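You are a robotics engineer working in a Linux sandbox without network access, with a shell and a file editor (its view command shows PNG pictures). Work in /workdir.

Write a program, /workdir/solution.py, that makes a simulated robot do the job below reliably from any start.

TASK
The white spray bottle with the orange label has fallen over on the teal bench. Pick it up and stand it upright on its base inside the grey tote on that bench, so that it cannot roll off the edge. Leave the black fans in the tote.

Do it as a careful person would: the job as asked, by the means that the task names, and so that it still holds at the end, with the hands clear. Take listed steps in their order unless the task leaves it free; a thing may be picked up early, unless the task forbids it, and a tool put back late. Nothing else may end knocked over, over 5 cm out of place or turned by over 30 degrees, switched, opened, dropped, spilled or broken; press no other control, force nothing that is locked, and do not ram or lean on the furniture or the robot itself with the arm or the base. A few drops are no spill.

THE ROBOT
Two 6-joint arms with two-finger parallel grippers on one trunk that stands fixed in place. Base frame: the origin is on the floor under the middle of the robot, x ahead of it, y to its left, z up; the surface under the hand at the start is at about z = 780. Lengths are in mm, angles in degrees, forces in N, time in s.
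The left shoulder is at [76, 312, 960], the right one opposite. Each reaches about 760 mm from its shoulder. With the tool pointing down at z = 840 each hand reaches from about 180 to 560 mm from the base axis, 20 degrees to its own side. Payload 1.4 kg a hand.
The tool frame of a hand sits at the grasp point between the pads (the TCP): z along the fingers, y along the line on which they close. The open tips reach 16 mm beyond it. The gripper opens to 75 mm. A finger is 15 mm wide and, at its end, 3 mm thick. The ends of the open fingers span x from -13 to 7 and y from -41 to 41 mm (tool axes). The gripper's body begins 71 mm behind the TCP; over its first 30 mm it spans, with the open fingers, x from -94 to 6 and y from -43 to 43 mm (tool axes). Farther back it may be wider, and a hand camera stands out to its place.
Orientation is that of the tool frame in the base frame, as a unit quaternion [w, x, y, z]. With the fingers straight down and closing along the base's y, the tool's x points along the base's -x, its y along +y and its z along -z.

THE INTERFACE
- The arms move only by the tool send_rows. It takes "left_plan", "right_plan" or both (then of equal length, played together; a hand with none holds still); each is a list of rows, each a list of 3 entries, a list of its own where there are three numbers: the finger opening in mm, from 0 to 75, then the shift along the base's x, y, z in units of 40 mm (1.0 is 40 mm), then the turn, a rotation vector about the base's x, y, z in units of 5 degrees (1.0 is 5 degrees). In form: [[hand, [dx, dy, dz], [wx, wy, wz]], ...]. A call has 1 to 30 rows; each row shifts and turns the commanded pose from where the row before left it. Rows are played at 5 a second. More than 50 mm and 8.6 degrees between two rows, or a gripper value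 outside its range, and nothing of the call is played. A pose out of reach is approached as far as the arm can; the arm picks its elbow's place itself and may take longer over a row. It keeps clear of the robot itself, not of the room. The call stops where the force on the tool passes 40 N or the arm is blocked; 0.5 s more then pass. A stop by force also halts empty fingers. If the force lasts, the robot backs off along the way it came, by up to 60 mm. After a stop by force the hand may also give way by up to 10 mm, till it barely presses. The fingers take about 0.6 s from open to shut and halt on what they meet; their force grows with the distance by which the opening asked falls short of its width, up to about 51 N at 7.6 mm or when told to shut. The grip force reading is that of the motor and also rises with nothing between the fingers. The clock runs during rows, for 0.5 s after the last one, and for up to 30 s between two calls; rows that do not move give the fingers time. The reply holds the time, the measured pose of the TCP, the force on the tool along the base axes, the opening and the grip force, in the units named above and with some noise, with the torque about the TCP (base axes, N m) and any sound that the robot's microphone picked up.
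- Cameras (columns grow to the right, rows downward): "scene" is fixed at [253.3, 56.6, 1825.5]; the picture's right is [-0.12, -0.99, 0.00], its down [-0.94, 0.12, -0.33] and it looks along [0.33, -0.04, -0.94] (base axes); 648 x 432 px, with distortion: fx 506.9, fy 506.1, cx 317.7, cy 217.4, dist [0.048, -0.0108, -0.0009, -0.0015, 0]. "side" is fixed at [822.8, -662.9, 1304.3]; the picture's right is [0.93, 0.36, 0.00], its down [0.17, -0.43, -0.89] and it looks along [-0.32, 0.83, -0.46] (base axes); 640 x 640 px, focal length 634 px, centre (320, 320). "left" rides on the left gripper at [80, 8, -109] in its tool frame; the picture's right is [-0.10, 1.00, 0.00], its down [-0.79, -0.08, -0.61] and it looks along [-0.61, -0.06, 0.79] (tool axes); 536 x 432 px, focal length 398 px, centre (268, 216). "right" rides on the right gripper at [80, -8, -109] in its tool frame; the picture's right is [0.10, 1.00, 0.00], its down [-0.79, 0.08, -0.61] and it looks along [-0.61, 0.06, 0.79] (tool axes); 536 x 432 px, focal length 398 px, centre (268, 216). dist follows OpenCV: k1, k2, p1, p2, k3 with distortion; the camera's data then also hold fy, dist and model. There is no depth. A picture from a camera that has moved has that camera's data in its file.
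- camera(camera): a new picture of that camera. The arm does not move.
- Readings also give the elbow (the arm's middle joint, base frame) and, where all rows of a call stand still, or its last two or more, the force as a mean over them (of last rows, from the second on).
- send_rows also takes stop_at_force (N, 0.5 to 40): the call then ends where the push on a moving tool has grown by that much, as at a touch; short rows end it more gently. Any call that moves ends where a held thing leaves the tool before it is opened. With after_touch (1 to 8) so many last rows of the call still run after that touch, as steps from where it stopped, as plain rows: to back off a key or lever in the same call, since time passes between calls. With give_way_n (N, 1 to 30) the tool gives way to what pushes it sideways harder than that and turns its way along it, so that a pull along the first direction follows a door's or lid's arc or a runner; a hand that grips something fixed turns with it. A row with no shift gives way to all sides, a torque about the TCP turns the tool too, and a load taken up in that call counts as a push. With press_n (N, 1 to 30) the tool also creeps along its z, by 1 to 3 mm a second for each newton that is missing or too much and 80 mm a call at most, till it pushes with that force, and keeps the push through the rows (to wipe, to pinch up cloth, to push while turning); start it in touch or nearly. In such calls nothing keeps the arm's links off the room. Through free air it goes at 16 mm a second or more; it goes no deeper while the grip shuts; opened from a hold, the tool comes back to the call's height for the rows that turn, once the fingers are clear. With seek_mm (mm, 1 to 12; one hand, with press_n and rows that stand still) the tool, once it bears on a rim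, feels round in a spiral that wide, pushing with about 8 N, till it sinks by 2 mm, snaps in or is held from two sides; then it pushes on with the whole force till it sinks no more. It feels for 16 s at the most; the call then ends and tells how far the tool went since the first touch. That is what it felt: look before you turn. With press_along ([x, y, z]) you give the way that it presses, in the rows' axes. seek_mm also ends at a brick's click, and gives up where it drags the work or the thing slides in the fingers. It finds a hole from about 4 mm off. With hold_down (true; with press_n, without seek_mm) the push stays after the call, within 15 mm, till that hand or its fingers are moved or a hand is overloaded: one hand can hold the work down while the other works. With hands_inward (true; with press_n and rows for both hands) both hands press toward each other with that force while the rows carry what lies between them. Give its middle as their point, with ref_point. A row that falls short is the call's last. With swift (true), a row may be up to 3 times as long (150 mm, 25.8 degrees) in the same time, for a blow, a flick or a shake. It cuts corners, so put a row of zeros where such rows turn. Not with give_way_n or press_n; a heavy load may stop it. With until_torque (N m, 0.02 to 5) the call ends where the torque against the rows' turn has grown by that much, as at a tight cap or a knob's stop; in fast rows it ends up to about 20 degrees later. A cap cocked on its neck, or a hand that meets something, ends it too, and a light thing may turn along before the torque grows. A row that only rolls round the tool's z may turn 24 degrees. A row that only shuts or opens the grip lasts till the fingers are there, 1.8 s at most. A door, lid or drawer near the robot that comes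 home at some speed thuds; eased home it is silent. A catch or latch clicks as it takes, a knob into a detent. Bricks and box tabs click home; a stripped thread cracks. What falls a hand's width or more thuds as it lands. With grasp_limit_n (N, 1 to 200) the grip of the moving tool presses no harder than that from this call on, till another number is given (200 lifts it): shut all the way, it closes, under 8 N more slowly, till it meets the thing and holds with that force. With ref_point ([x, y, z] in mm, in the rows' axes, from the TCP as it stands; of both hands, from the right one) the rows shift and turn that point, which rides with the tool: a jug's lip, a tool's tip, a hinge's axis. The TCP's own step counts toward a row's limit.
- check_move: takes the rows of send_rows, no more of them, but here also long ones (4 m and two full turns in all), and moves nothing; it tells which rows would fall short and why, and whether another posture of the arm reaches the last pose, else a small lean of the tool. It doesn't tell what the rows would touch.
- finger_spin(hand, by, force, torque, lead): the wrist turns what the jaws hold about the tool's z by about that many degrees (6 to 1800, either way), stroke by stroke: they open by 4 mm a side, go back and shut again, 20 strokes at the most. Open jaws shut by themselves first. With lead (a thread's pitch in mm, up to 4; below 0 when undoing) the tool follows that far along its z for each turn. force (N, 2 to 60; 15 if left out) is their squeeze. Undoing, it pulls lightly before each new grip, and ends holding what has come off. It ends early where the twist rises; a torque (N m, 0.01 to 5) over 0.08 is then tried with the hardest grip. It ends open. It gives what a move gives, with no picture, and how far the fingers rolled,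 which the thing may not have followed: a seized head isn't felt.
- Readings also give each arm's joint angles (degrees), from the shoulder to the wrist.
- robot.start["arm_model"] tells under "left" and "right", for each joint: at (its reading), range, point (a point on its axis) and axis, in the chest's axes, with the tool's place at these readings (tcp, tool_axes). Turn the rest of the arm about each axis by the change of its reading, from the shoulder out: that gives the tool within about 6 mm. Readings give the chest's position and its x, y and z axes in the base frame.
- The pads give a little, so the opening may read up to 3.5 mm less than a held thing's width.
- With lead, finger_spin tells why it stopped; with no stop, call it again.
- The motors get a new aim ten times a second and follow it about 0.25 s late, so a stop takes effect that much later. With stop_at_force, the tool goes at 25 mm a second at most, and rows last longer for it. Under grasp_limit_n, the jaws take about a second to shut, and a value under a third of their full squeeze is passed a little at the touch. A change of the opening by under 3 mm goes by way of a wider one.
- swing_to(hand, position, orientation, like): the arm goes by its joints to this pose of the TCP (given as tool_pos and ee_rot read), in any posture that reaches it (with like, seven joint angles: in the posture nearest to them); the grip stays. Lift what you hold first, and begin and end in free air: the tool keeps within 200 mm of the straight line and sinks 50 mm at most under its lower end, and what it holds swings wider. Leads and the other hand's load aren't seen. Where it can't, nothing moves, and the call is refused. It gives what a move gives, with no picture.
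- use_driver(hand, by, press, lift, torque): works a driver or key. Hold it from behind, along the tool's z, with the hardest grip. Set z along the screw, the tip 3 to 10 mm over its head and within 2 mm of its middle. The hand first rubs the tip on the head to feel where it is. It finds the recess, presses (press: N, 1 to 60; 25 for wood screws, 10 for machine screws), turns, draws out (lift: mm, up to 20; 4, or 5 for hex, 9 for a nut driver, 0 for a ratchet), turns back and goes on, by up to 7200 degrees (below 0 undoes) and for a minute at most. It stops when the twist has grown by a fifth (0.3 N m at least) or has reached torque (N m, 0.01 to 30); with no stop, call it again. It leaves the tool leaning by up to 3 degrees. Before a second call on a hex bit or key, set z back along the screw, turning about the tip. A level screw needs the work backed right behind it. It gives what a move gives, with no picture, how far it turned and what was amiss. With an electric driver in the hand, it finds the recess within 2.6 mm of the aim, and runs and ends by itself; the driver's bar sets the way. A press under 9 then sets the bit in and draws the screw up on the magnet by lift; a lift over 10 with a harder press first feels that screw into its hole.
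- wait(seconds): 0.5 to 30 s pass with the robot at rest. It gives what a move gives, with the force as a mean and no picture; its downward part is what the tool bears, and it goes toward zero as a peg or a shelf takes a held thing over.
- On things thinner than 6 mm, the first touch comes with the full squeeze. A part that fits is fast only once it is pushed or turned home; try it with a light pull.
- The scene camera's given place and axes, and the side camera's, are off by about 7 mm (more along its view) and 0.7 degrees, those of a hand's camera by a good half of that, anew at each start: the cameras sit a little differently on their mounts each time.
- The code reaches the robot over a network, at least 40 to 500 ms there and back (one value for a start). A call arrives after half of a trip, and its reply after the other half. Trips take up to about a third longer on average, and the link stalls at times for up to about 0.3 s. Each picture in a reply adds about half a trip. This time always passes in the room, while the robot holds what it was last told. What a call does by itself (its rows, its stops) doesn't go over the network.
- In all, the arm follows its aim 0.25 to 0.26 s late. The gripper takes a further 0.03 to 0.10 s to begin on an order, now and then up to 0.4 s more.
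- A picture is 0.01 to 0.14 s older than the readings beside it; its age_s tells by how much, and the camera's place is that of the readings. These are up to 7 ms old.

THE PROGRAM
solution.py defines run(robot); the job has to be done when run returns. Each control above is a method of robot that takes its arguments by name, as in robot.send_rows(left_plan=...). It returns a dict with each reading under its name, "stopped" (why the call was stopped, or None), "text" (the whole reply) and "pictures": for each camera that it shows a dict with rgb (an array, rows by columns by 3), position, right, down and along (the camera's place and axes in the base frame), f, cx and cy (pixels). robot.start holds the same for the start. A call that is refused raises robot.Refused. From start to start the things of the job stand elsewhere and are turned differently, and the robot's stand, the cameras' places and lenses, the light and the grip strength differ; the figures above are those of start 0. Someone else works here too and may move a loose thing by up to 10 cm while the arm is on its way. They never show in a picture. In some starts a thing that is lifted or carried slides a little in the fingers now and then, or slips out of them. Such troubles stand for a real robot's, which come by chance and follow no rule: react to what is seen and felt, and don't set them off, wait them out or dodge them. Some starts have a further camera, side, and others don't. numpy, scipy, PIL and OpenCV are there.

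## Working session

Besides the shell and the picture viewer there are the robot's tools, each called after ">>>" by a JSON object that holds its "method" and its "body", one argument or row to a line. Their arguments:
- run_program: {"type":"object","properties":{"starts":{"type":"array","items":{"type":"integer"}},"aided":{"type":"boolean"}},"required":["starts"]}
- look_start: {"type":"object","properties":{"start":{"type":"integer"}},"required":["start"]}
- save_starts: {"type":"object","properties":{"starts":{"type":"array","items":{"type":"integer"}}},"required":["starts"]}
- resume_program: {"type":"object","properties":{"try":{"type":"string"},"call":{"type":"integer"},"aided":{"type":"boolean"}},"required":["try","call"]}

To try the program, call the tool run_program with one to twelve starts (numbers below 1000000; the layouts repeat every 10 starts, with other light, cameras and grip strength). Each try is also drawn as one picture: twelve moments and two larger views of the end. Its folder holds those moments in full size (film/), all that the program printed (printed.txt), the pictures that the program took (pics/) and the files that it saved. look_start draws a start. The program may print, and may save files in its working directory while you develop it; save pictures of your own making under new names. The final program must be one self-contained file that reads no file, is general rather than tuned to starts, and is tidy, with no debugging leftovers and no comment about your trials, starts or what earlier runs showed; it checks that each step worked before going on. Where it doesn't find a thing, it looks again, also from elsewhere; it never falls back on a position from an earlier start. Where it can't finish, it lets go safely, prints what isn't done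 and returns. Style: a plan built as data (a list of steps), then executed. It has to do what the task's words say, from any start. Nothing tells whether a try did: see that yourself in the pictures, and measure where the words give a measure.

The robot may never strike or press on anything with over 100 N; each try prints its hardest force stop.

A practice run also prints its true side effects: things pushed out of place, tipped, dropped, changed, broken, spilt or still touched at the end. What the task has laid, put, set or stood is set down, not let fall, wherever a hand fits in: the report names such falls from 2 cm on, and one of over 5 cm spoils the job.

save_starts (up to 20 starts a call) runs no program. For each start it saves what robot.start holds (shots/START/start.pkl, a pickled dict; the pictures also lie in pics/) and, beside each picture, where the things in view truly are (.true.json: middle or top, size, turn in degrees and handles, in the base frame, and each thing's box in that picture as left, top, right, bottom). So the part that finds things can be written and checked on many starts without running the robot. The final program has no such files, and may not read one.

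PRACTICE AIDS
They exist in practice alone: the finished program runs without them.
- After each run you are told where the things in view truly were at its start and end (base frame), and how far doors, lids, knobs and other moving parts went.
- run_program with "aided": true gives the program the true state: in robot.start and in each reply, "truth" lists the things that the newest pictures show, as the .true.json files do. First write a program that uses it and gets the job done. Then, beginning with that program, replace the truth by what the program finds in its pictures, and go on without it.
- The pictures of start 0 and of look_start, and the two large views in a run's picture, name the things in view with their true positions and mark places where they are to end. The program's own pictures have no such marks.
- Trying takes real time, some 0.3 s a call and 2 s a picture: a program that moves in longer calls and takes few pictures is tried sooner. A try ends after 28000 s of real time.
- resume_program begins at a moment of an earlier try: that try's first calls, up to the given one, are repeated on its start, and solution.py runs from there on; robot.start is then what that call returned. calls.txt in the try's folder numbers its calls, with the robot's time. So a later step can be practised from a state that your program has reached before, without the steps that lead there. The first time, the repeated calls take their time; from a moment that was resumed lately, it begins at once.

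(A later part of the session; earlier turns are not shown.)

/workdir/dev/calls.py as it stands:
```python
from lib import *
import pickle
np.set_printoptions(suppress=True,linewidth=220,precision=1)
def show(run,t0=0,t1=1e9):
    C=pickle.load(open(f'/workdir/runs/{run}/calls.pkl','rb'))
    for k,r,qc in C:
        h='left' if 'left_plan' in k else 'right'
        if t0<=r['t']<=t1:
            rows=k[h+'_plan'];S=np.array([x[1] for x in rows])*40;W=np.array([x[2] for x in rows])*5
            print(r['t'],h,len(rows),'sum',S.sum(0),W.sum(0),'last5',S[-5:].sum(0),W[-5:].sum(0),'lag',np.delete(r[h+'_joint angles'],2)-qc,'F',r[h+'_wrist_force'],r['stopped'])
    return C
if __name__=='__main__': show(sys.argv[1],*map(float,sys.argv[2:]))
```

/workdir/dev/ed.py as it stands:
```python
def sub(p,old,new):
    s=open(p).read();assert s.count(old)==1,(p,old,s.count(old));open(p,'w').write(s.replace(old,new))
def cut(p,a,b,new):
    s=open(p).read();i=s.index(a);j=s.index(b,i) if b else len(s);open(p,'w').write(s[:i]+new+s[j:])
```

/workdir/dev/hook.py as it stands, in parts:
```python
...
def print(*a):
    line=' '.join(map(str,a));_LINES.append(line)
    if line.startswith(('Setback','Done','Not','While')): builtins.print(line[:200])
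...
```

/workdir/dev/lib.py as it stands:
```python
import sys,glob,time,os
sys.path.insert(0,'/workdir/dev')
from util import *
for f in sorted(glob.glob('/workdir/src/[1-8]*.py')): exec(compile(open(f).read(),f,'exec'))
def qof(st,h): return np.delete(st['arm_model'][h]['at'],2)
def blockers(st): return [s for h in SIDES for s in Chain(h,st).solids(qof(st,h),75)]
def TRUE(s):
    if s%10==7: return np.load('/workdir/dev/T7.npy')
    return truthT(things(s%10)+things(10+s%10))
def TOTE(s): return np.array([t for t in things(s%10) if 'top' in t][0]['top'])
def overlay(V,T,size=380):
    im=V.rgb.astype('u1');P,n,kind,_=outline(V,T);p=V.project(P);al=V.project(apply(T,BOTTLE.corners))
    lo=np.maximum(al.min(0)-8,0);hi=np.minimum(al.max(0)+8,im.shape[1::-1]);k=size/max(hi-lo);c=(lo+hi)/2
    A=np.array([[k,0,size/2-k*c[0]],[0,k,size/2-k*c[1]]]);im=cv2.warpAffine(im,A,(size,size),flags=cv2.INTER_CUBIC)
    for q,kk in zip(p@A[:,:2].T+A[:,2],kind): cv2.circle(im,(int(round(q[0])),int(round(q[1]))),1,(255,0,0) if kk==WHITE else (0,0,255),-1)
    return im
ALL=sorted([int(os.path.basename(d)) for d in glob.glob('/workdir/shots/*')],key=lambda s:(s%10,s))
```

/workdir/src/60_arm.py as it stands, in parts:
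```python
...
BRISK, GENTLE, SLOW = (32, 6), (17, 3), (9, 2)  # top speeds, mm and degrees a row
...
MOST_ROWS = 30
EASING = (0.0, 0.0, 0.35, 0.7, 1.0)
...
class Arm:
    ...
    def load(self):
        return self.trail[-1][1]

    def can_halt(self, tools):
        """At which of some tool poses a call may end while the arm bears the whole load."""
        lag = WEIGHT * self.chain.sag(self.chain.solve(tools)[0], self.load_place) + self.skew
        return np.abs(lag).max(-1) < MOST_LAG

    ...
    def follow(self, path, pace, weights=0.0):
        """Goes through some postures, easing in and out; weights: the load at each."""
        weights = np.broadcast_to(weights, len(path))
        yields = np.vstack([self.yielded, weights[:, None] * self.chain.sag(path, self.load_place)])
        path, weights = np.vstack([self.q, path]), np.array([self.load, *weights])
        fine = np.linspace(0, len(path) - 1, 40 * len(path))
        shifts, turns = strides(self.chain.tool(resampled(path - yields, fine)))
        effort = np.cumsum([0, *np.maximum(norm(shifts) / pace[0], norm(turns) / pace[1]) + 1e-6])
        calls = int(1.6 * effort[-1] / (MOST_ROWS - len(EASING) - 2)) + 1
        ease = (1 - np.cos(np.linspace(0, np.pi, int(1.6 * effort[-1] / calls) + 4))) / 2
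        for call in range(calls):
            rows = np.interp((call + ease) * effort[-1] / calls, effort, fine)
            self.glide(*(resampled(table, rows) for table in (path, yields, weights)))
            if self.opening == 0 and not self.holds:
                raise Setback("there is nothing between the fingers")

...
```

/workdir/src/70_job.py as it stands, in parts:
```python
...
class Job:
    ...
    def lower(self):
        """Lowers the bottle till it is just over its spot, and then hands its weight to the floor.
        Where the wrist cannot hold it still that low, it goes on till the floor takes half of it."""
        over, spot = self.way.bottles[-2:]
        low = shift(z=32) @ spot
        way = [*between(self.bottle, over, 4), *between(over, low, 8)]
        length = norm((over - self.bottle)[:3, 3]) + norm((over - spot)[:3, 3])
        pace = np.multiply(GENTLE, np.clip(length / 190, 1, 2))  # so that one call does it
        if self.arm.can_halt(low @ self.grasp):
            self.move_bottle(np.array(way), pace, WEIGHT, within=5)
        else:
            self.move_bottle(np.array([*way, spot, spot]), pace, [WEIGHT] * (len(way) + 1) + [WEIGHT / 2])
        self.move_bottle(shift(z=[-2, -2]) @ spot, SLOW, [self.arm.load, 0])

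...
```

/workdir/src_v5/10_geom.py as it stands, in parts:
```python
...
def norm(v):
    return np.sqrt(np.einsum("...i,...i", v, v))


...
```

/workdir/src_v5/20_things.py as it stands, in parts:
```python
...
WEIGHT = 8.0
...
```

```bash
cd /workdir; for f in runs/038*/dev.txt; do awk -v f=$f '/^Step/{step=$0} /move [lr]/{last=$0} /^Setback|^While/{ print substr(f,6,12), "|", step, "|", substr(last,6,130), "|", substr($0,10,70)}' $f; done; sed -n '/Step: lift it/,$p' runs/038_start125/dev.txt | grep -B14 -A14 "^Setback" | cut -c1-250
```

```text
038_start120 | Step: lift it | move r t=76.2 n=9 w=8.0 at [ 526.   99. 1135.] err [-0.8 -2.6 87.6] [11.9 -8.3 -0. ] dq [-0.1 -4.4 -3.2 -6.3 -0.1  0.7] gap 0.3 mo | the move was stopped in row 16 (right hand): the held thing left the t
038_start123 | Step: lift it | move l t=72.1 n=9 w=8.0 at [ 572.  203. 1103.] err [ 4.  -2.3 54.6] [ -0.4 -12.1  12.9] dq [  3.1  -8.3   7.7 -12.4  16.    1.1] g | the move was stopped in row 14 (left hand): the held thing left the to
038_start123 | Step: lift it | move l t=134.0 n=9 w=8.0 at [ 558.  210. 1103.] err [ 2.   0.7 50.2] [  1.  -10.8   0.5] dq [ 0.  -2.8 -1.4 -7.2  0.6  0.6] gap 0. | the move was stopped in row 19 (left hand): the held thing left the to
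038_start125 | Step: lift it | move r t=168.4 n=9 w=8.0 at [ 480.  131. 1027.] err [  1.7  -0.7 -24.9] [ -1.7  -0.2 -40.5] dq [ 12.1 -11.7  22.2  -0.3  51.3 -15. | the move was stopped in row 23 (right hand): the arm was blocked; the 
038_start126 | Step: lift it | move l t=149.1 n=9 w=8.0 at [ 500.  214. 1101.] err [ 4.   1.9 41.9] [-0.4 -9.5 12.2] dq [ 2.9 -7.6  5.2 -6.2 15.1 -0.9] gap 0.0 m | the move was stopped in row 13 (left hand): the held thing left the to
038_start136 | Step: tip it up | move l t=82.8 n=15 w=0.0 at [279. 195. 926.] err [-237.9   -0.7 -102.7] [ 7.3 20.9  5.4] dq [ 18.8 -26.7  39.3  14.3  11.9  21.2]  | the move was stopped in row 13 (left hand): the held thing left the to
038_start136 | Step: tip it up | move l t=141.9 n=15 w=0.0 at [321. 203. 964.] err [-218.4    7.1  -61.9] [ 6.7 14.2  4.3] dq [ 14.1 -32.   38.4  11.7  12.5  13.6] | the move was stopped in row 15 (left hand): the held thing left the to
038_start137 | Step: slide the tote | move l t=222.9 n=7 w=0.0 at [535. 192. 871.] err [-29.6  -7.6  -0.2] [0.5 0.4 3.3] dq [ 4.  -3.3  5.6 -1.2  7.2  1.7] gap 58.1 | the move was stopped in row 10 (left hand): the force on the tool pass
     sight a=0.82 moved [-8.6  4.5  3.1] [1.1 0.1 1.2] tcp_b [-125.5   -4.2  232.8] z_b [57.1 -0.9  5. ] | err head [-0.  2.  3.] base [1. 7. 3.] rot [ 1.2 -0.2  1.5] true tilt 0.3
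Step: close in on it
     move r t=155.2 n=3 w=0.0 at [ 422.  120. 1027.] err [-0.4 -0.1 -1.3] [-0.5 -0.3  0.1] dq [ 0.   0.2  0.2 -0.5 -0.1 -0.6] gap 75.0
     sight a=0.87 moved [ 5.  -2.6  1.6] [-0.8 -0.1  0.5] tcp_b [-58.9   5.1 244.3] z_b [56.4 -0.5 10.3] | err head [ 7. -6.  2.] base [ 9. -9.  2.] rot [-0.7 -0.3  0.9] true tilt 0.3
     move r t=158.0 n=3 w=0.0 at [ 472.  138. 1030.] err [-1.5  2.1 -1.2] [-0.2 -0.1  0. ] dq [ 0.3  0.3 -0.2 -0.2  0.2 -0.3] gap 75.0
     sight a=0.79 moved [ 0.7 -1.6  0.2] [ 0.1 -0.2 -0.2] tcp_b [ -5.6   4.2 245.9] z_b [56.5  0.2  9.7] | err head [ 9. -9.  4.] base [11. -8.  4.] rot [ 0.3 -0.5  0.3] true tilt 0.3
     move r t=159.7 n=1 w=0.0 at [ 475.  135. 1028.] err [ 0.5  0.4 -1.6] [ 0.2  0.2 -0.1] dq [-0.   0.3 -0.2  0.   0.1  0.3] gap 75.0
     sight a=0.82 moved [ 0.1 -0.1  1. ] [ 0.4 -0.4 -0. ] tcp_b [ -4.5   0.3 244.8] z_b [56.5 -0.   9.4] | err head [ 8. -9.  4.] base [11. -6.  4.] rot [ 0.5 -0.6  0.4] true tilt 0.3
     skew [ 0.8  1.4 -0.2] offs [[-0.0, -6.0, 2.0], [-0.0, -6.0, 2.0]] miss [ 0.4  0.5 -2.6]
Step: pinch it firmly
     fingers (0, 200.0) gap 23.9 force 57.6 at [ 474.  136. 1027.]
     sight a=0.87 moved [ 0.7 -2.3 -0.4] [ 0.3  0.1 -0.1] tcp_b [ -4.4   3.2 246. ] z_b [56.5  0.3  9.4] | err head [ 9. -8.  1.] base [  8. -10.   1.] rot [-0.3  0.1  0.4] true tilt 0.7
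Step: lift it
     move r t=168.4 n=9 w=8.0 at [ 480.  131. 1027.] err [  1.7  -0.7 -24.9] [ -1.7  -0.2 -40.5] dq [ 12.1 -11.7  22.2  -0.3  51.3 -15.4] gap 23.9 model [0.5 0.2 0.9 0. ] q [ 44.  31. 109. -58.  83.   1.] lag [ 14.9 -19.2   8.3 -50.1]
Setback: the move was stopped in row 23 (right hand): the arm was blocked; the commanded pose is now the measured one
     move r t=175.9 n=2 w=0.0 at [ 479.  131. 1027.] err [-0.1  0.6 -2. ] [-0.1  0.2 -0. ] dq [ 0.1  0.2 -0.   0.1  0.1  0.1] gap 23.9
     fingers (75.0,) gap 75.0 force 0.1 at [ 479.  131. 1021.]
     move r t=180.9 n=8 w=0.0 at [ 410.   48. 1046.] err [ 0.9  1.5 -7.3] [-0.3  0.8 -0.2] dq [ 0.2  1.   0.  -0.3  0.4  0.2] gap 75.0
     move l t=182.3 n=1 w=0.0 at [ 309.  475. 1147.] err [-0.5  0.6 -0.5] [-0.2  0.1  0.1] dq [-0.2  0.1 -0.   0.1 -0.1 -0. ] gap 74.8
     move r t=191.9 n=2 w=0.0 at [ 309. -473. 1152.] err [-0.7  1.5  4.3] [-0.4 -0.4 -0. ] dq [ 0.3 -0.3 -0.7  0.4  0.3  0.2] gap 75.0
   look True scene tote (array([ 798., -116.]), 0.6, [[856.0, -119.0], [870.0, 7.0], [866.0, -239.0]]) bottle [481. 130. 780.] up [ 0. -0. 57.] yaw 51 | err head [ 8. -3. -0.] base [ 7. -4. -0.] rot [-0.2  0.2  0.3] true tilt 0.3 16s
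   way 1.31 right seat [ -2.   0. 249.] az 0 ang 90.0->90.0 end [ 726. -127.  784.] up [ 0.  0. 57.] yaw 61 top 945 lean 10 2s
Step: go near the bottle
     move r t=219.0 n=2 w=0.0 at [ 405.   38. 1024.] err [-2.7 -2.1 -0.1] [ 0.2 -0.   0. ] dq [-0.  -0.6  0.9 -0.4 -0.   0.1] gap 75.0
Step: check that nothing has moved
Step: look at the bottle closely
     sight a=0.85 moved [-8.6 -0.3  2.5] [0.6 0.5 1.5] tcp_b [-113.8   -2.8  241.7] z_b [57.3 -1.5  0.1] | err head [-0. -4.  2.] base [-3. -2.  2.] rot [0.3 0.7 1.8] true tilt 0.3
Step: close in on it
     move r t=223.4 n=3 w=0.0 at [ 440.   81. 1020.] err [-2.3 -1.  -5.4] [-0.3  0.2 -0.1] dq [ 0.2  0.1  0.9 -0.7  0.3 -0.1] gap 75.0
```

```bash
cd /workdir; grep -B14 -A8 "^Setback" runs/038_start137/dev.txt | cut -c1-220; python3 dev/calls.py 038_start137 190 240 | cut -c1-230
```

```text
   shove 0.21 pinched False hold [-166.  150.  876.] move [ 93.  -25.9] -15.3 0s
Step: go near the bottle
     fingers (58.0,) gap 58.1 force 0.1 at [ 297.  469. 1137.]
     move l t=200.9 n=1 w=0.0 at [ 393.  185. 1053.] err [-1.  -0.1  1. ] [-0.1 -0.3 -0.4] dq [-0.1 -0.4  0.2 -0.1 -0.5 -0.3] gap 58.1
Step: check that nothing has moved
Step: look at the bottle closely
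     sight a=0.78 moved [  8.5   4.2 -14.1] [2.  1.3 1.2] tcp_b [-87.6 -98.2 279. ] z_b [ 36.   35.7 -26.7] | err head [  4.   3. -14.] base [ -1.  11. -14.] rot [1.9 1.2 2. ] true tilt 0.1
Step: go to the tote's wall
     move l t=213.6 n=3 w=0.0 at [367. 135. 895.] err [-0.3  2.8 -1.7] [0.1 0.1 0.3] dq [-0.2  0.1  0.4 -0.4  0.1  0. ] gap 58.1
Step: check that nothing has moved
Step: take hold of the wall
     move l t=216.7 n=3 w=0.0 at [434. 152. 872.] err [0.1 1.5 0.3] [ 0.2 -0.4  0.3] dq [-0.1  0.2  0.2 -1.   0.3 -0.4] gap 58.1
Step: slide the tote
     move l t=222.9 n=7 w=0.0 at [535. 192. 871.] err [-29.6  -7.6  -0.2] [0.5 0.4 3.3] dq [ 4.  -3.3  5.6 -1.2  7.2  1.7] gap 58.1
Setback: the move was stopped in row 10 (left hand): the force on the tool passed its limit at 40 N (the readings are from after the stop); the commanded pose is now the measured one
     fingers (58.0,) gap 58.1 force 0.0 at [535. 192. 871.]
     move l t=226.6 n=3 w=0.0 at [462. 188. 897.] err [-3.5  0.1  0.1] [ 0.5  0.7 -0.3] dq [ 0.2 -1.1  0.3  1.5 -0.1 -0.2] gap 58.1
     move l t=233.9 n=2 w=0.0 at [ 309.  475. 1149.] err [-0.6  0.7  1.1] [-0.2  0.2 -0. ] dq [-0.3  0.4 -0.8  0.6 -0.2 -0.2] gap 58.1
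   look True scene tote (array([687.,  67.]), 3.8, [[746.0, 64.0], [753.0, 187.0], [766.0, -64.0]]) bottle [592. 176. 784.] up [ 0. -0. 57.] yaw -78 | err head [-5.  1.  0.] base [-5.  0.  0.] rot [-0.2 -0.   0.3] true t
Done: the bottle stands upright in the tote.
196.5 left 4 sum [0. 0. 0.] [0. 0. 0.] last5 [0. 0. 0.] [0. 0. 0.] lag [ 0.4 -0.3 -0.3  0.7  0.3  0.2] F [-1.5, 0.7, 0.0] None
200.9 left 19 sum [  93.6 -287.8  -82. ] [  3.5 -23.9 -55.9] last5 [-10.3 -51.  -13.2] [-1.  -3.7 -8.7] lag [-0.1  0.3 -0.5  0.6 -0.  -0. ] F [2.4, 0.5, 1.5] None
208.8 left 21 sum [ -68.9 -114.5   35. ] [12.5  2.5 -6.4] last5 [ 20.6   4.4 -17.4] [-0.8 -4.7  8. ] lag [ 0.2  0.7 -0.7  0.5 -0.5 -0.4] F [2.4, -3.2, 4.4] None
213.6 left 21 sum [  40.6   75.  -197.1] [ -8.1 -25.4  38.7] last5 [ -6.2   8.8 -48. ] [ 0.  -0.   0.1] lag [ 0.  -0.5 -0.3  0.4 -0.5 -0.3] F [-1.7, 2.2, 1.8] None
216.7 left 9 sum [ 69.7  12.8 -22.9] [-1.   0.1 -0.5] last5 [ 38.3  11.1 -15.4] [-0.1  0.2  0. ] lag [ 0.2 -0.3  0.7 -0.5  0.5 -0.5] F [-4.0, 1.6, 1.5] None
220.3 left 15 sum [66.3 24.8 -0.8] [-0.7  0.3 -8.1] last5 [16.2  6.3 -0.3] [-0.1  0.1 -1.9] lag [ 1.4 -1.2  1.7  0.5  2.2 -0.4] F [-12.8, -1.1, 4.2] None
222.9 left 15 sum [66.8 28.  -6.7] [-0.4  1.4 -7.3] last5 [17.3  7.  -1.1] [-0.3  0.1 -1.8] lag [ 5.  -4.4  6.9 -1.9  8.3  1.5] F [-0.6, 0.5, 1.1] stopped in row 10 (left hand): the force on the tool passed its limit at 40 N (the 
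224.2 left 4 sum [0. 0. 0.] [0. 0. 0.] last5 [0. 0. 0.] [0. 0. 0.] lag [-0.   0.1 -0.1 -0.1  0.  -0. ] F [-1.4, -0.5, 1.1] None
226.6 left 9 sum [-76.1  -3.4  26.1] [0.6 0.5 0.1] last5 [-42.5  -1.2  11.5] [ 0.5  0.7 -0. ] lag [-0.4  0.3 -0.7  0.4 -0.7 -0.3] F [4.6, -2.0, -4.3] None
230.3 left 15 sum [  9.2 127.6 169.9] [ 1.3 12.1 10.9] last5 [-6.1 60.3 20.6] [-0.2  5.9  5.3] lag [-0.   0.4  0.7 -0.8 -0.  -0. ] F [-1.3, -0.5, -2.7] None
233.9 left 15 sum [-164.6  153.1   85.6] [-13.9  19.3  22.9] last5 [-56.4  17.   22.7] [-5.3  3.4  6.1] lag [ 0.2 -0.2  0.8 -0.8  0.2  0.1] F [-0.1, -2.0, -1.6] None
```

```bash
cd /workdir; python3 dev/calls.py 038_start125 160 178 | cut -c1-230; grep "   way" runs/038_start125/dev.txt runs/038_start135/dev.txt runs/033_start85/dev.txt | cut -c1-170; for s in 033_start97 033_start117 038_start127 038_start137; do echo $s; grep -A3 "slide the tote" runs/$s/dev.txt | grep "move l" | cut -c1-150; done; python3 - <<'E'
import sys;sys.path.insert(0,'/workdir/dev')
import pickle,numpy as np
for run in ['033_start97','033_start117','038_start127','038_start137']:
    C=pickle.load(open(f'/workdir/runs/{run}/calls.pkl','rb'))
    print(run,[(r['t'],r['left_wrist_force'],r['left_ft_torque']) for k,r,q in C if 'left_plan' in k and np.linalg.norm(r['left_wrist_force'])>11.5])
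E
ls runs/038_start137/film
```

```text
162.2 right 4 sum [0. 0. 0.] [0. 0. 0.] last5 [0. 0. 0.] [0. 0. 0.] lag [ 0.3  0.8 -0.6 -0.1  0.4 -0.1] F [1.2, 2.2, 0.8] None
168.4 right 23 sum [-2.4 -4.6 85.2] [  4.8 -12.9  27.5] last5 [2.2 1.5 5.6] [-0.4 -1.5  4. ] lag [ 0.2  3.2  2.9  8.   1.2 -1.4] F [-0.9, -0.2, 0.4] stopped in row 23 (right hand): the arm was blocked; the commanded pose is now th
172.2 right 16 sum [-1.2 -1.5 62.8] [ 6.7 -7.2 -0.1] last5 [-0.5 -0.5  8.1] [ 0.9 -1.  -0. ] lag [-0.   2.3  1.6  5.4 -0.1  0.2] F [-0.7, -0.6, -4.4] None
175.9 right 16 sum [  1.3   2.4 -76.5] [-8.7  9.3  0.2] last5 [ -0.7  -0.3 -17.4] [-2.   2.1  0.1] lag [ 0.  -0.4  0.1 -2.3  0.2  0. ] F [-1.3, -2.0, -0.9] None
177.7 right 4 sum [0. 0. 0.] [0. 0. 0.] last5 [0. 0. 0.] [0. 0. 0.] lag [ 0.  -0.4  0.1 -1.   0.1  0.1] F [-1.5, -1.6, -0.4] None
runs/038_start125/dev.txt:   way 2.15 left seat [ -2.   0. 253.] az 0 ang 110.0->110.0 end [480. 140. 780.] up [ 0.  0. 57.] yaw 25 top 829 lean 0 317s
runs/038_start125/dev.txt:   way 1.96 left seat [ -2.   0. 253.] az 0 ang 110.0->110.0 end [480. 140. 780.] up [ 0.  0. 57.] yaw 25 top 829 lean 0 1s
runs/038_start125/dev.txt:   way 1.20 right seat [ -2.   0. 253.] az 0 ang 80.0->80.0 end [ 734. -103.  784.] up [ 0.  0. 57.] yaw 61 top 945 lean 10 4s
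runs/038_start125/dev.txt:   way 1.31 right seat [ -2.   0. 249.] az 0 ang 90.0->90.0 end [ 726. -127.  784.] up [ 0.  0. 57.] yaw 61 top 945 lean 10 2s
runs/038_start125/dev.txt:   way 1.19 right seat [ -2.   0. 249.] az 0 ang 90.0->90.0 end [ 729. -139.  784.] up [ 0.  0. 57.] yaw 60 top 945 lean 10 0s
runs/038_start135/dev.txt:   way 1.90 left seat [ -2.   0. 253.] az 0 ang 110.0->110.0 end [480. 140. 780.] up [ 0.  0. 57.] yaw 25 top 829 lean 0 445s
runs/038_start135/dev.txt:   way 1.70 left seat [ -2.   0. 253.] az 0 ang 110.0->110.0 end [480. 140. 780.] up [ 0.  0. 57.] yaw 25 top 829 lean 0 0s
runs/038_start135/dev.txt:   way 0.95 right seat [ -2.   0. 253.] az 0 ang 90.0->90.0 end [ 721. -126.  784.] up [ 0.  0. 57.] yaw 61 top 945 lean 10 6s
runs/038_start135/dev.txt:   way 0.81 right seat [ -2.   0. 253.] az 0 ang 90.0->90.0 end [ 723. -134.  784.] up [ 0.  0. 57.] yaw 61 top 945 lean 10 1s
runs/033_start85/dev.txt:   way 2.05 left seat [ -2.   0. 253.] az 0 ang 110.0->110.0 end [480. 140. 780.] up [ 0.  0. 57.] yaw 25 top 829 lean 0 274s
runs/033_start85/dev.txt:   way 1.82 left seat [ -2.   0. 253.] az 0 ang 110.0->110.0 end [480. 140. 780.] up [ 0.  0. 57.] yaw 25 top 829 lean 0 1s
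runs/033_start85/dev.txt:   way 1.08 right seat [ -2.   0. 253.] az 0 ang 90.0->90.0 end [ 730. -140.  784.] up [ 0.  0. 57.] yaw 59 top 945 lean 10 4s
runs/033_start85/dev.txt:   way 0.78 right seat [ -2.   0. 253.] az 0 ang 90.0->90.0 end [ 719. -162.  784.] up [ 0.  0. 57.] yaw 59 top 945 lean 10 1s
033_start97
     move l t=80.0 n=7 w=0.0 at [525. 244. 878.] err [2.8 5.2 4. ] [ 1.6 -0.8 -0.1] dq [-0.4 -0.1  0.1 -1.3  0.6 -1.9] gap 11.9
     move l t=201.3 n=7 w=0.0 at [558. 197. 865.] err [-2.9  1.9 -3.2] [0.3 0.9 0.3] dq [-0.  -0.3  0.3  1.   0.3  0. ] gap 57.9
033_start117
     move l t=79.4 n=7 w=0.0 at [520. 214. 876.] err [ 2.2 -0.8  2. ] [-0.3 -0.6 -0.5] dq [-0.2 -0.1  0.1 -0.9 -0.6 -0.3] gap 11.9
     move l t=230.7 n=7 w=0.0 at [556. 204. 872.] err [-2.5  3.5  0. ] [ 0.4 -0.1  0.5] dq [-0.1 -0.3  0.8 -0.6  0.5 -0.4] gap 58.0
038_start127
     move l t=90.3 n=7 w=0.0 at [528. 229. 874.] err [4.5 2.7 5.1] [ 0.3 -1.4  0.3] dq [-0.3 -0.  -0.  -1.5  0.4 -0.7] gap 11.8
     move l t=250.9 n=7 w=0.0 at [566. 200. 862.] err [-1.8  1.3 -1.4] [0.5 0.4 0.2] dq [ 0.1 -0.2  0.2  0.4  0.4 -0.2] gap 58.0
038_start137
     move l t=86.7 n=7 w=0.0 at [539. 227. 891.] err [ 1.7  1.7 -0.1] [ 0.3 -0.5 -0.1] dq [-0.2  0.2  0.3 -1.2 -0.  -0.7] gap 12.0
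     move l t=222.9 n=7 w=0.0 at [535. 192. 871.] err [-29.6  -7.6  -0.2] [0.5 0.4 3.3] dq [ 4.  -3.3  5.6 -1.2  7.2  1.7] gap 58.1
033_start97 [(76.4, [12.1, -1.2, -4.3], [0.44, 0.21, -0.14]), (80.0, [13.2, 0.0, 0.2], [0.47, 0.09, -0.22]), (197.9, [-13.3, 0.2, 5.4], [-0.1, -0.23, 0.07]), (201.3, [-14.9, -0.9, 6.0], [-0.02, -0.25, 0.12]), (202.7, [-14.7, 1.0, 5.5], [-0.06, -0.31, 0.12])]
033_start117 [(75.6, [11.1, 0.3, -3.7], [0.01, 0.21, 0.0]), (79.4, [10.7, -1.1, -5.1], [0.19, 0.13, 0.1]), (121.7, [-10.3, 3.3, -4.6], [-0.01, -0.04, -0.01]), (133.5, [-14.6, 4.6, -1.7], [-0.14, -0.07, -0.04]), (134.9, [11.6, -3.5, -0.2], [0.02, 0.09, 0.02]), (227.0, [-14.4, -1.0, 6.2], [0.07, -0.14, 0.37]), (230.7, [-15.0, -0.9, 6.3], [0.09, -0.15, 0.32]), (232.2, [-15.5, -1.2, 5.9], [0.05, -0.28, 0.41])]
038_start127 [(86.4, [11.2, -0.3, -3.8], [0.18, 0.45, -0.08]), (90.3, [12.9, 1.0, 0.6], [0.37, 0.05, -0.26]), (151.7, [-12.1, 2.4, -1.1], [-0.01, -0.05, -0.07]), (247.0, [-12.1, -0.8, 6.1], [0.12, -0.11, 0.37]), (250.9, [-15.3, -1.0, 7.6], [0.03, -0.19, 0.22]), (252.6, [-15.3, -1.2, 6.2], [0.02, -0.24, 0.23])]
038_start137 [(83.1, [11.5, -0.7, 0.5], [0.28, 0.15, 0.03]), (220.3, [-12.8, -1.1, 4.2], [0.1, -0.12, 0.38])]
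00_0s.png
01_31s.png
02_68s.png
03_80s.png
04_96s.png
05_130s.png
06_138s.png
07_158s.png
08_178s.png
09_201s.png
10_214s.png
11_234s.png
```

View /workdir/runs/038_start137/film.png

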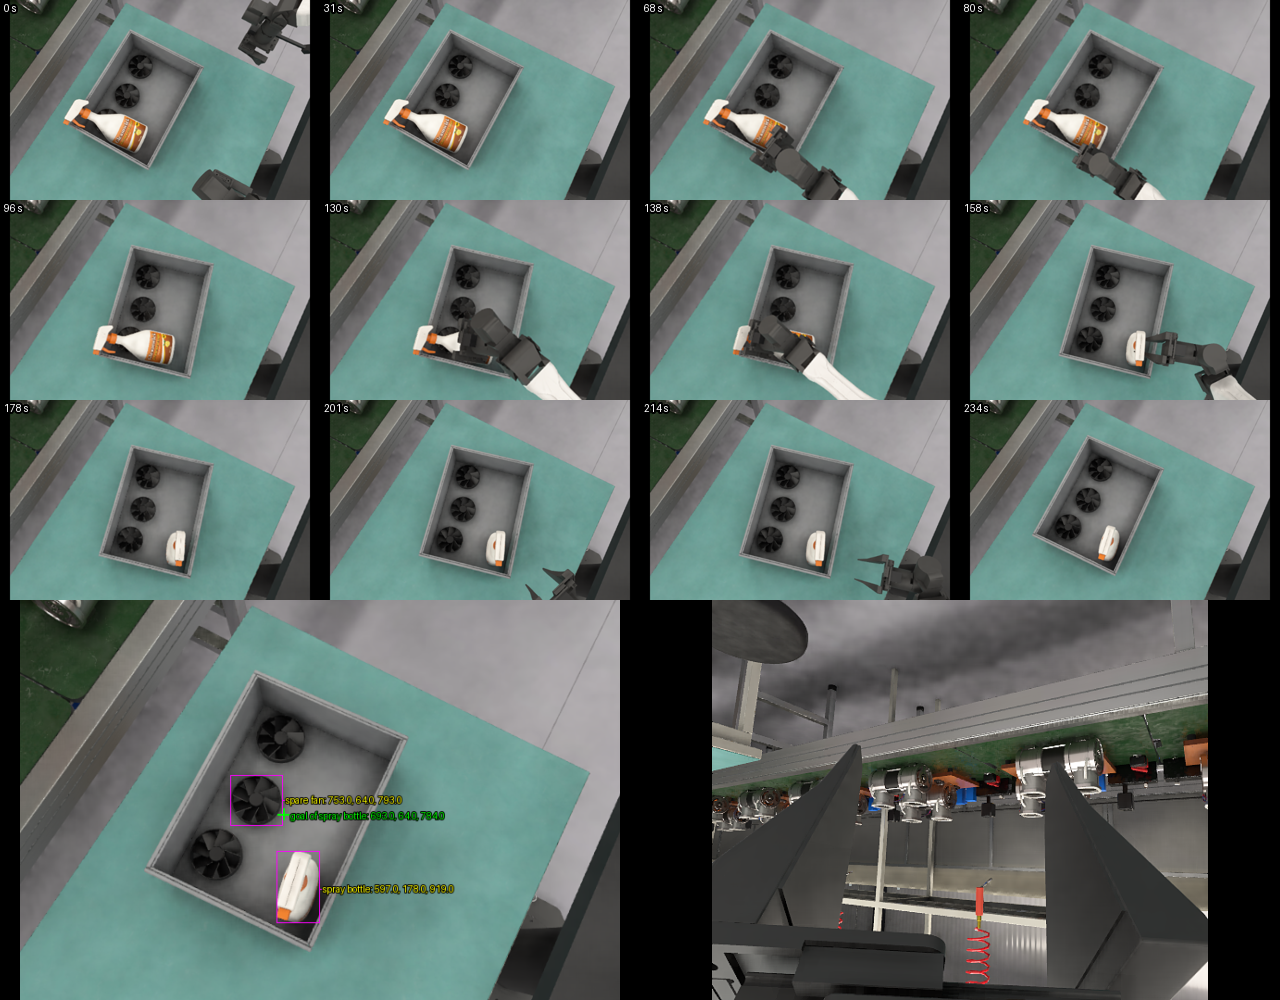

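```bash
cd /workdir; python3 - <<'E'
exec(open('dev/ed.py').read())
p='src/60_arm.py'
cut(p,"        calls = int(1.6 * effort[-1]","        for call in range(calls):",'''        needed, most = 1.6 * effort[-1], MOST_ROWS - len(EASING)
        haste = 2 if weights.max() > WEIGHT / 2 else 1  # under load it is better to hurry than to halt
        calls = int(needed / haste / (most - 2)) + 1
        ease = (1 - np.cos(np.linspace(0, np.pi, min(int(needed / calls) + 3, most) + 1))) / 2
''')
p='src/70_job.py'
cut(p,"        length = norm((over - self.bottle)","        if self.arm.can_halt(low","")
sub(p,"np.array(way), pace,","np.array(way), GENTLE,")
sub(p,"np.array([*way, spot, spot]), pace,","np.array([*way, spot, spot]), GENTLE,")
E
dev/build.sh dev; grep -n -A14 "def follow" src/60_arm.py; grep -n -A12 "def lower" src/70_job.py
```

```text
1785 solution.py
125:    def follow(self, path, pace, weights=0.0):
126-        """Goes through some postures, easing in and out; weights: the load at each."""
127-        weights = np.broadcast_to(weights, len(path))
128-        yields = np.vstack([self.yielded, weights[:, None] * self.chain.sag(path, self.load_place)])
129-        path, weights = np.vstack([self.q, path]), np.array([self.load, *weights])
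130-        fine = np.linspace(0, len(path) - 1, 40 * len(path))
131-        shifts, turns = strides(self.chain.tool(resampled(path - yields, fine)))
132-        effort = np.cumsum([0, *np.maximum(norm(shifts) / pace[0], norm(turns) / pace[1]) + 1e-6])
133-        needed, most = 1.6 * effort[-1], MOST_ROWS - len(EASING)
134-        haste = 2 if weights.max() > WEIGHT / 2 else 1  # under load it is better to hurry than to halt
135-        calls = int(needed / haste / (most - 2)) + 1
136-        ease = (1 - np.cos(np.linspace(0, np.pi, min(int(needed / calls) + 3, most) + 1))) / 2
137-        for call in range(calls):
138-            rows = np.interp((call + ease) * effort[-1] / calls, effort, fine)
139-            self.glide(*(resampled(table, rows) for table in (path, yields, weights)))
278:    def lower(self):
279-        """Lowers the bottle till it is just over its spot, and then hands its weight to the floor.
280-        Where the wrist cannot hold it still that low, it goes on till the floor takes half of it."""
281-        over, spot = self.way.bottles[-2:]
282-        low = shift(z=32) @ spot
283-        way = [*between(self.bottle, over, 4), *between(over, low, 8)]
284-        if self.arm.can_halt(low @ self.grasp):
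285-            self.move_bottle(np.array(way), GENTLE, WEIGHT, within=5)
286-        else:
287-            self.move_bottle(np.array([*way, spot, spot]), GENTLE, [WEIGHT] * (len(way) + 1) + [WEIGHT / 2])
288-        self.move_bottle(shift(z=[-2, -2]) @ spot, SLOW, [self.arm.load, 0])
289-
290-    def tip_up(self):
```

>>> {"method": "run_program", "body": {
  "starts": [87,147,157,167,177,187,197,207,145,146],
  "aided": true
}}

```text
start 87: the program ran to its end; ended at 389 s after 105 calls; force stops 0; side effects: side tote was pushed out of place; picture: runs/039_start87/film.png
truly, at the start (base frame, mm): spray bottle middle [754.0, 185.0, 868.0], turned -85.0 degrees; grey fan tote 3 top [708.0, 50.0, 784.0], turned 0.0 degrees; spare fan middle [765.0, 51.0, 793.0], turned 46.0 degrees
truly, at the end (base frame, mm): spray bottle middle [406.0, 102.0, 919.0], turned -91.0 degrees; grey fan tote 3 top [553.0, 51.0, 784.0], turned 33.0 degrees; spare fan middle [611.0, 79.0, 793.0], turned 77.0 degrees; spray bottle trigger middle [407.0, 139.0, 1009.0], turned to -0.0 degrees (shut 0.0, open 20.0)
truly, parts that move: spray bottle trigger turns from 0 (shut) to 20 (open) degrees: -0 at the start, -0 to -0 on the way, -0 at the end
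Setback: the move was stopped in row 16 (left hand): the held thing left the tool; the commanded pose is now the measured one
While backing off: there is nothing between the fingers
Setback: the move was stopped in row 13 (left hand): the held thing left the tool; the commanded pose is now the measured one
While backing off: there is nothing between the fingers
Setback: no arm has a clear way for the next move
Setback: no arm has a clear way for the next move
Setback: no arm has a clear way for the next move
Not done: the bottle stands in the tote, but the tote is not back in its place.

start 147: the program ran to its end; ended at 302 s after 79 calls; force stops 2, the hardest at 40 N; side effects: none; picture: runs/039_start147/film.png
truly, at the start (base frame, mm): spray bottle middle [754.0, 185.0, 868.0], turned -85.0 degrees; grey fan tote 3 top [708.0, 50.0, 784.0], turned 0.0 degrees; spare fan middle [765.0, 51.0, 793.0], turned 46.0 degrees
truly, at the end (base frame, mm): spray bottle middle [610.0, 187.0, 919.0], turned -81.0 degrees; grey fan tote 3 top [708.0, 71.0, 784.0], turned 3.0 degrees; spare fan middle [771.0, 69.0, 793.0], turned 47.0 degrees; spray bottle trigger middle [604.0, 223.0, 1009.0], turned to -0.0 degrees (shut 0.0, open 20.0)
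truly, parts that move: spray bottle trigger turns from 0 (shut) to 20 (open) degrees: -0 at the start, -0 to -0 on the way, -0 at the end
Setback: the move was stopped in row 12 (left hand): the force on the tool passed its limit at 40 N (the readings are from after the stop); the commanded pose is now the measured one
Setback: the move was stopped in row 15 (left hand): the force on the tool passed its limit at 40 N (the readings are from after the stop); the commanded pose is now the measured one
Done: the bottle stands upright in the tote.

start 157: the program ran to its end; ended at 298 s after 79 calls; force stops 0; side effects: none; picture: runs/039_start157/film.png
truly, at the start (base frame, mm): spray bottle middle [754.0, 185.0, 868.0], turned -85.0 degrees; grey fan tote 3 top [708.0, 50.0, 784.0], turned 0.0 degrees; spare fan middle [765.0, 51.0, 793.0], turned 46.0 degrees
truly, at the end (base frame, mm): spray bottle middle [588.0, 176.0, 919.0], turned -88.0 degrees; grey fan tote 3 top [700.0, 60.0, 784.0], turned 1.0 degrees; spare fan middle [762.0, 58.0, 793.0], turned 47.0 degrees; spray bottle trigger middle [587.0, 213.0, 1009.0], turned to -0.0 degrees (shut 0.0, open 20.0)
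truly, parts that move: spray bottle trigger turns from 0 (shut) to 20 (open) degrees: -0 at the start, -0 to -0 on the way, -0 at the end
Setback: the move was stopped in row 16 (left hand): the held thing left the tool; the commanded pose is now the measured one
While backing off: there is nothing between the fingers
Done: the bottle stands upright in the tote.

start 167: the program ran to its end; ended at 227 s after 68 calls; force stops 0; side effects: none; picture: runs/039_start167/film.png
truly, at the start (base frame, mm): spray bottle middle [754.0, 185.0, 868.0], turned -85.0 degrees; grey fan tote 3 top [708.0, 50.0, 784.0], turned 0.0 degrees; spare fan middle [765.0, 51.0, 793.0], turned 46.0 degrees
truly, at the end (base frame, mm): spray bottle middle [625.0, 185.0, 919.0], turned -85.0 degrees; grey fan tote 3 top [718.0, 66.0, 784.0], turned 1.0 degrees; spare fan middle [779.0, 61.0, 793.0], turned 45.0 degrees; spray bottle trigger middle [622.0, 222.0, 1009.0], turned to -0.0 degrees (shut 0.0, open 20.0)
truly, parts that move: spray bottle trigger turns from 0 (shut) to 20 (open) degrees: -0 at the start, -0 to -0 on the way, -0 at the end
Done: the bottle stands upright in the tote.

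start 177: the program ran to its end; ended at 241 s after 64 calls; force stops 0; side effects: none; picture: runs/039_start177/film.png
truly, at the start (base frame, mm): spray bottle middle [754.0, 185.0, 868.0], turned -85.0 degrees; grey fan tote 3 top [708.0, 50.0, 784.0], turned 0.0 degrees; spare fan middle [765.0, 51.0, 793.0], turned 46.0 degrees
truly, at the end (base frame, mm): spray bottle middle [630.0, 184.0, 919.0], turned -80.0 degrees; grey fan tote 3 top [721.0, 66.0, 784.0], turned 0.0 degrees; spare fan middle [783.0, 62.0, 793.0], turned 45.0 degrees; spray bottle trigger middle [624.0, 220.0, 1009.0], turned to -0.0 degrees (shut 0.0, open 20.0)
truly, parts that move: spray bottle trigger turns from 0 (shut) to 20 (open) degrees: -0 at the start, -0 to -0 on the way, -0 at the end
Done: the bottle stands upright in the tote.

start 187: the program ran to its end; ended at 228 s after 62 calls; force stops 0; side effects: none; picture: runs/039_start187/film.png
truly, at the start (base frame, mm): spray bottle middle [754.0, 185.0, 868.0], turned -85.0 degrees; grey fan tote 3 top [708.0, 50.0, 784.0], turned 0.0 degrees; spare fan middle [765.0, 51.0, 793.0], turned 46.0 degrees
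truly, at the end (base frame, mm): spray bottle middle [626.0, 183.0, 919.0], turned -75.0 degrees; grey fan tote 3 top [717.0, 66.0, 784.0], turned 1.0 degrees; spare fan middle [777.0, 62.0, 793.0], turned 46.0 degrees; spray bottle trigger middle [616.0, 218.0, 1009.0], turned to -0.0 degrees (shut 0.0, open 20.0)
truly, parts that move: spray bottle trigger turns from 0 (shut) to 20 (open) degrees: -0 at the start, -0 to -0 on the way, -0 at the end
Done: the bottle stands upright in the tote.

start 197: the program ran to its end; ended at 220 s after 60 calls; force stops 1, the hardest at 40 N; side effects: none; picture: runs/039_start197/film.png
truly, at the start (base frame, mm): spray bottle middle [754.0, 185.0, 868.0], turned -85.0 degrees; grey fan tote 3 top [708.0, 50.0, 784.0], turned 0.0 degrees; spare fan middle [765.0, 51.0, 793.0], turned 46.0 degrees
truly, at the end (base frame, mm): spray bottle middle [597.0, 180.0, 919.0], turned -78.0 degrees; grey fan tote 3 top [696.0, 66.0, 784.0], turned 4.0 degrees; spare fan middle [757.0, 66.0, 793.0], turned 48.0 degrees; spray bottle trigger middle [589.0, 216.0, 1009.0], turned to -0.0 degrees (shut 0.0, open 20.0)
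truly, parts that move: spray bottle trigger turns from 0 (shut) to 20 (open) degrees: -0 at the start, -0 to -0 on the way, -0 at the end
Setback: the move was stopped in row 11 (left hand): the force on the tool passed its limit at 40 N (the readings are from after the stop); the commanded pose is now the measured one
Done: the bottle stands upright in the tote.

start 207: the program ran to its end; ended at 267 s after 70 calls; force stops 2, the hardest at 40 N; side effects: none; picture: runs/039_start207/film.png
truly, at the start (base frame, mm): spray bottle middle [754.0, 185.0, 868.0], turned -85.0 degrees; grey fan tote 3 top [708.0, 50.0, 784.0], turned 0.0 degrees; spare fan middle [765.0, 51.0, 793.0], turned 46.0 degrees
truly, at the end (base frame, mm): spray bottle middle [597.0, 195.0, 919.0], turned -80.0 degrees; grey fan tote 3 top [695.0, 82.0, 784.0], turned 4.0 degrees; spare fan middle [757.0, 83.0, 793.0], turned 49.0 degrees; spray bottle trigger middle [591.0, 231.0, 1009.0], turned to -0.0 degrees (shut 0.0, open 20.0)
truly, parts that move: spray bottle trigger turns from 0 (shut) to 20 (open) degrees: -0 at the start, -0 to -0 on the way, -0 at the end
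Setback: the move was stopped in row 13 (left hand): the force on the tool passed its limit at 40 N (the readings are from after the stop); the commanded pose is now the measured one
Setback: the move was stopped in row 17 (left hand): the force on the tool passed its limit at 40 N (the readings are from after the stop); the commanded pose is now the measured one
Done: the bottle stands upright in the tote.

start 145: the program ran to its end; ended at 127 s after 40 calls; force stops 0; side effects: none; picture: runs/039_start145/film.png
truly, at the start (base frame, mm): spray bottle middle [612.0, 150.0, 915.0], turned 0.0 degrees; grey fan tote 3 top [780.0, -114.0, 784.0], turned 0.0 degrees; spare fan middle [837.0, -112.0, 793.0], turned 45.0 degrees; spray bottle trigger middle [576.0, 150.0, 1005.0], turned to -0.0 degrees (shut 0.0, open 20.0)
truly, at the end (base frame, mm): spray bottle middle [711.0, 24.0, 919.0], turned 16.0 degrees; grey fan tote 3 top [780.0, -114.0, 784.0], turned 0.0 degrees; spare fan middle [837.0, -112.0, 793.0], turned 45.0 degrees
truly, parts that move: spray bottle trigger turns from 0 (shut) to 20 (open) degrees: -0 at the start, -0 to -0 on the way, -0 at the end
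Done: the bottle stands upright in the tote.

start 146: the program ran to its end; ended at 176 s after 58 calls; force stops 0; side effects: none; picture: runs/039_start146/film.png
truly, at the start (base frame, mm): spray bottle middle [397.0, 199.0, 833.0], turned -77.0 degrees; grey fan tote 3 top [780.0, 153.0, 784.0], turned 0.0 degrees; spare fan middle [837.0, 155.0, 793.0], turned 45.0 degrees; spray bottle trigger middle [305.0, 202.0, 799.0], turned to -0.0 degrees (shut 0.0, open 20.0)
truly, at the end (base frame, mm): spray bottle middle [725.0, 125.0, 919.0], turned -60.0 degrees; spare fan middle [837.0, 155.0, 793.0], turned 45.0 degrees
truly, parts that move: spray bottle trigger turns from 0 (shut) to 20 (open) degrees: -0 at the start, -0 to -0 on the way, -0 at the end
Done: the bottle stands upright in the tote.
```

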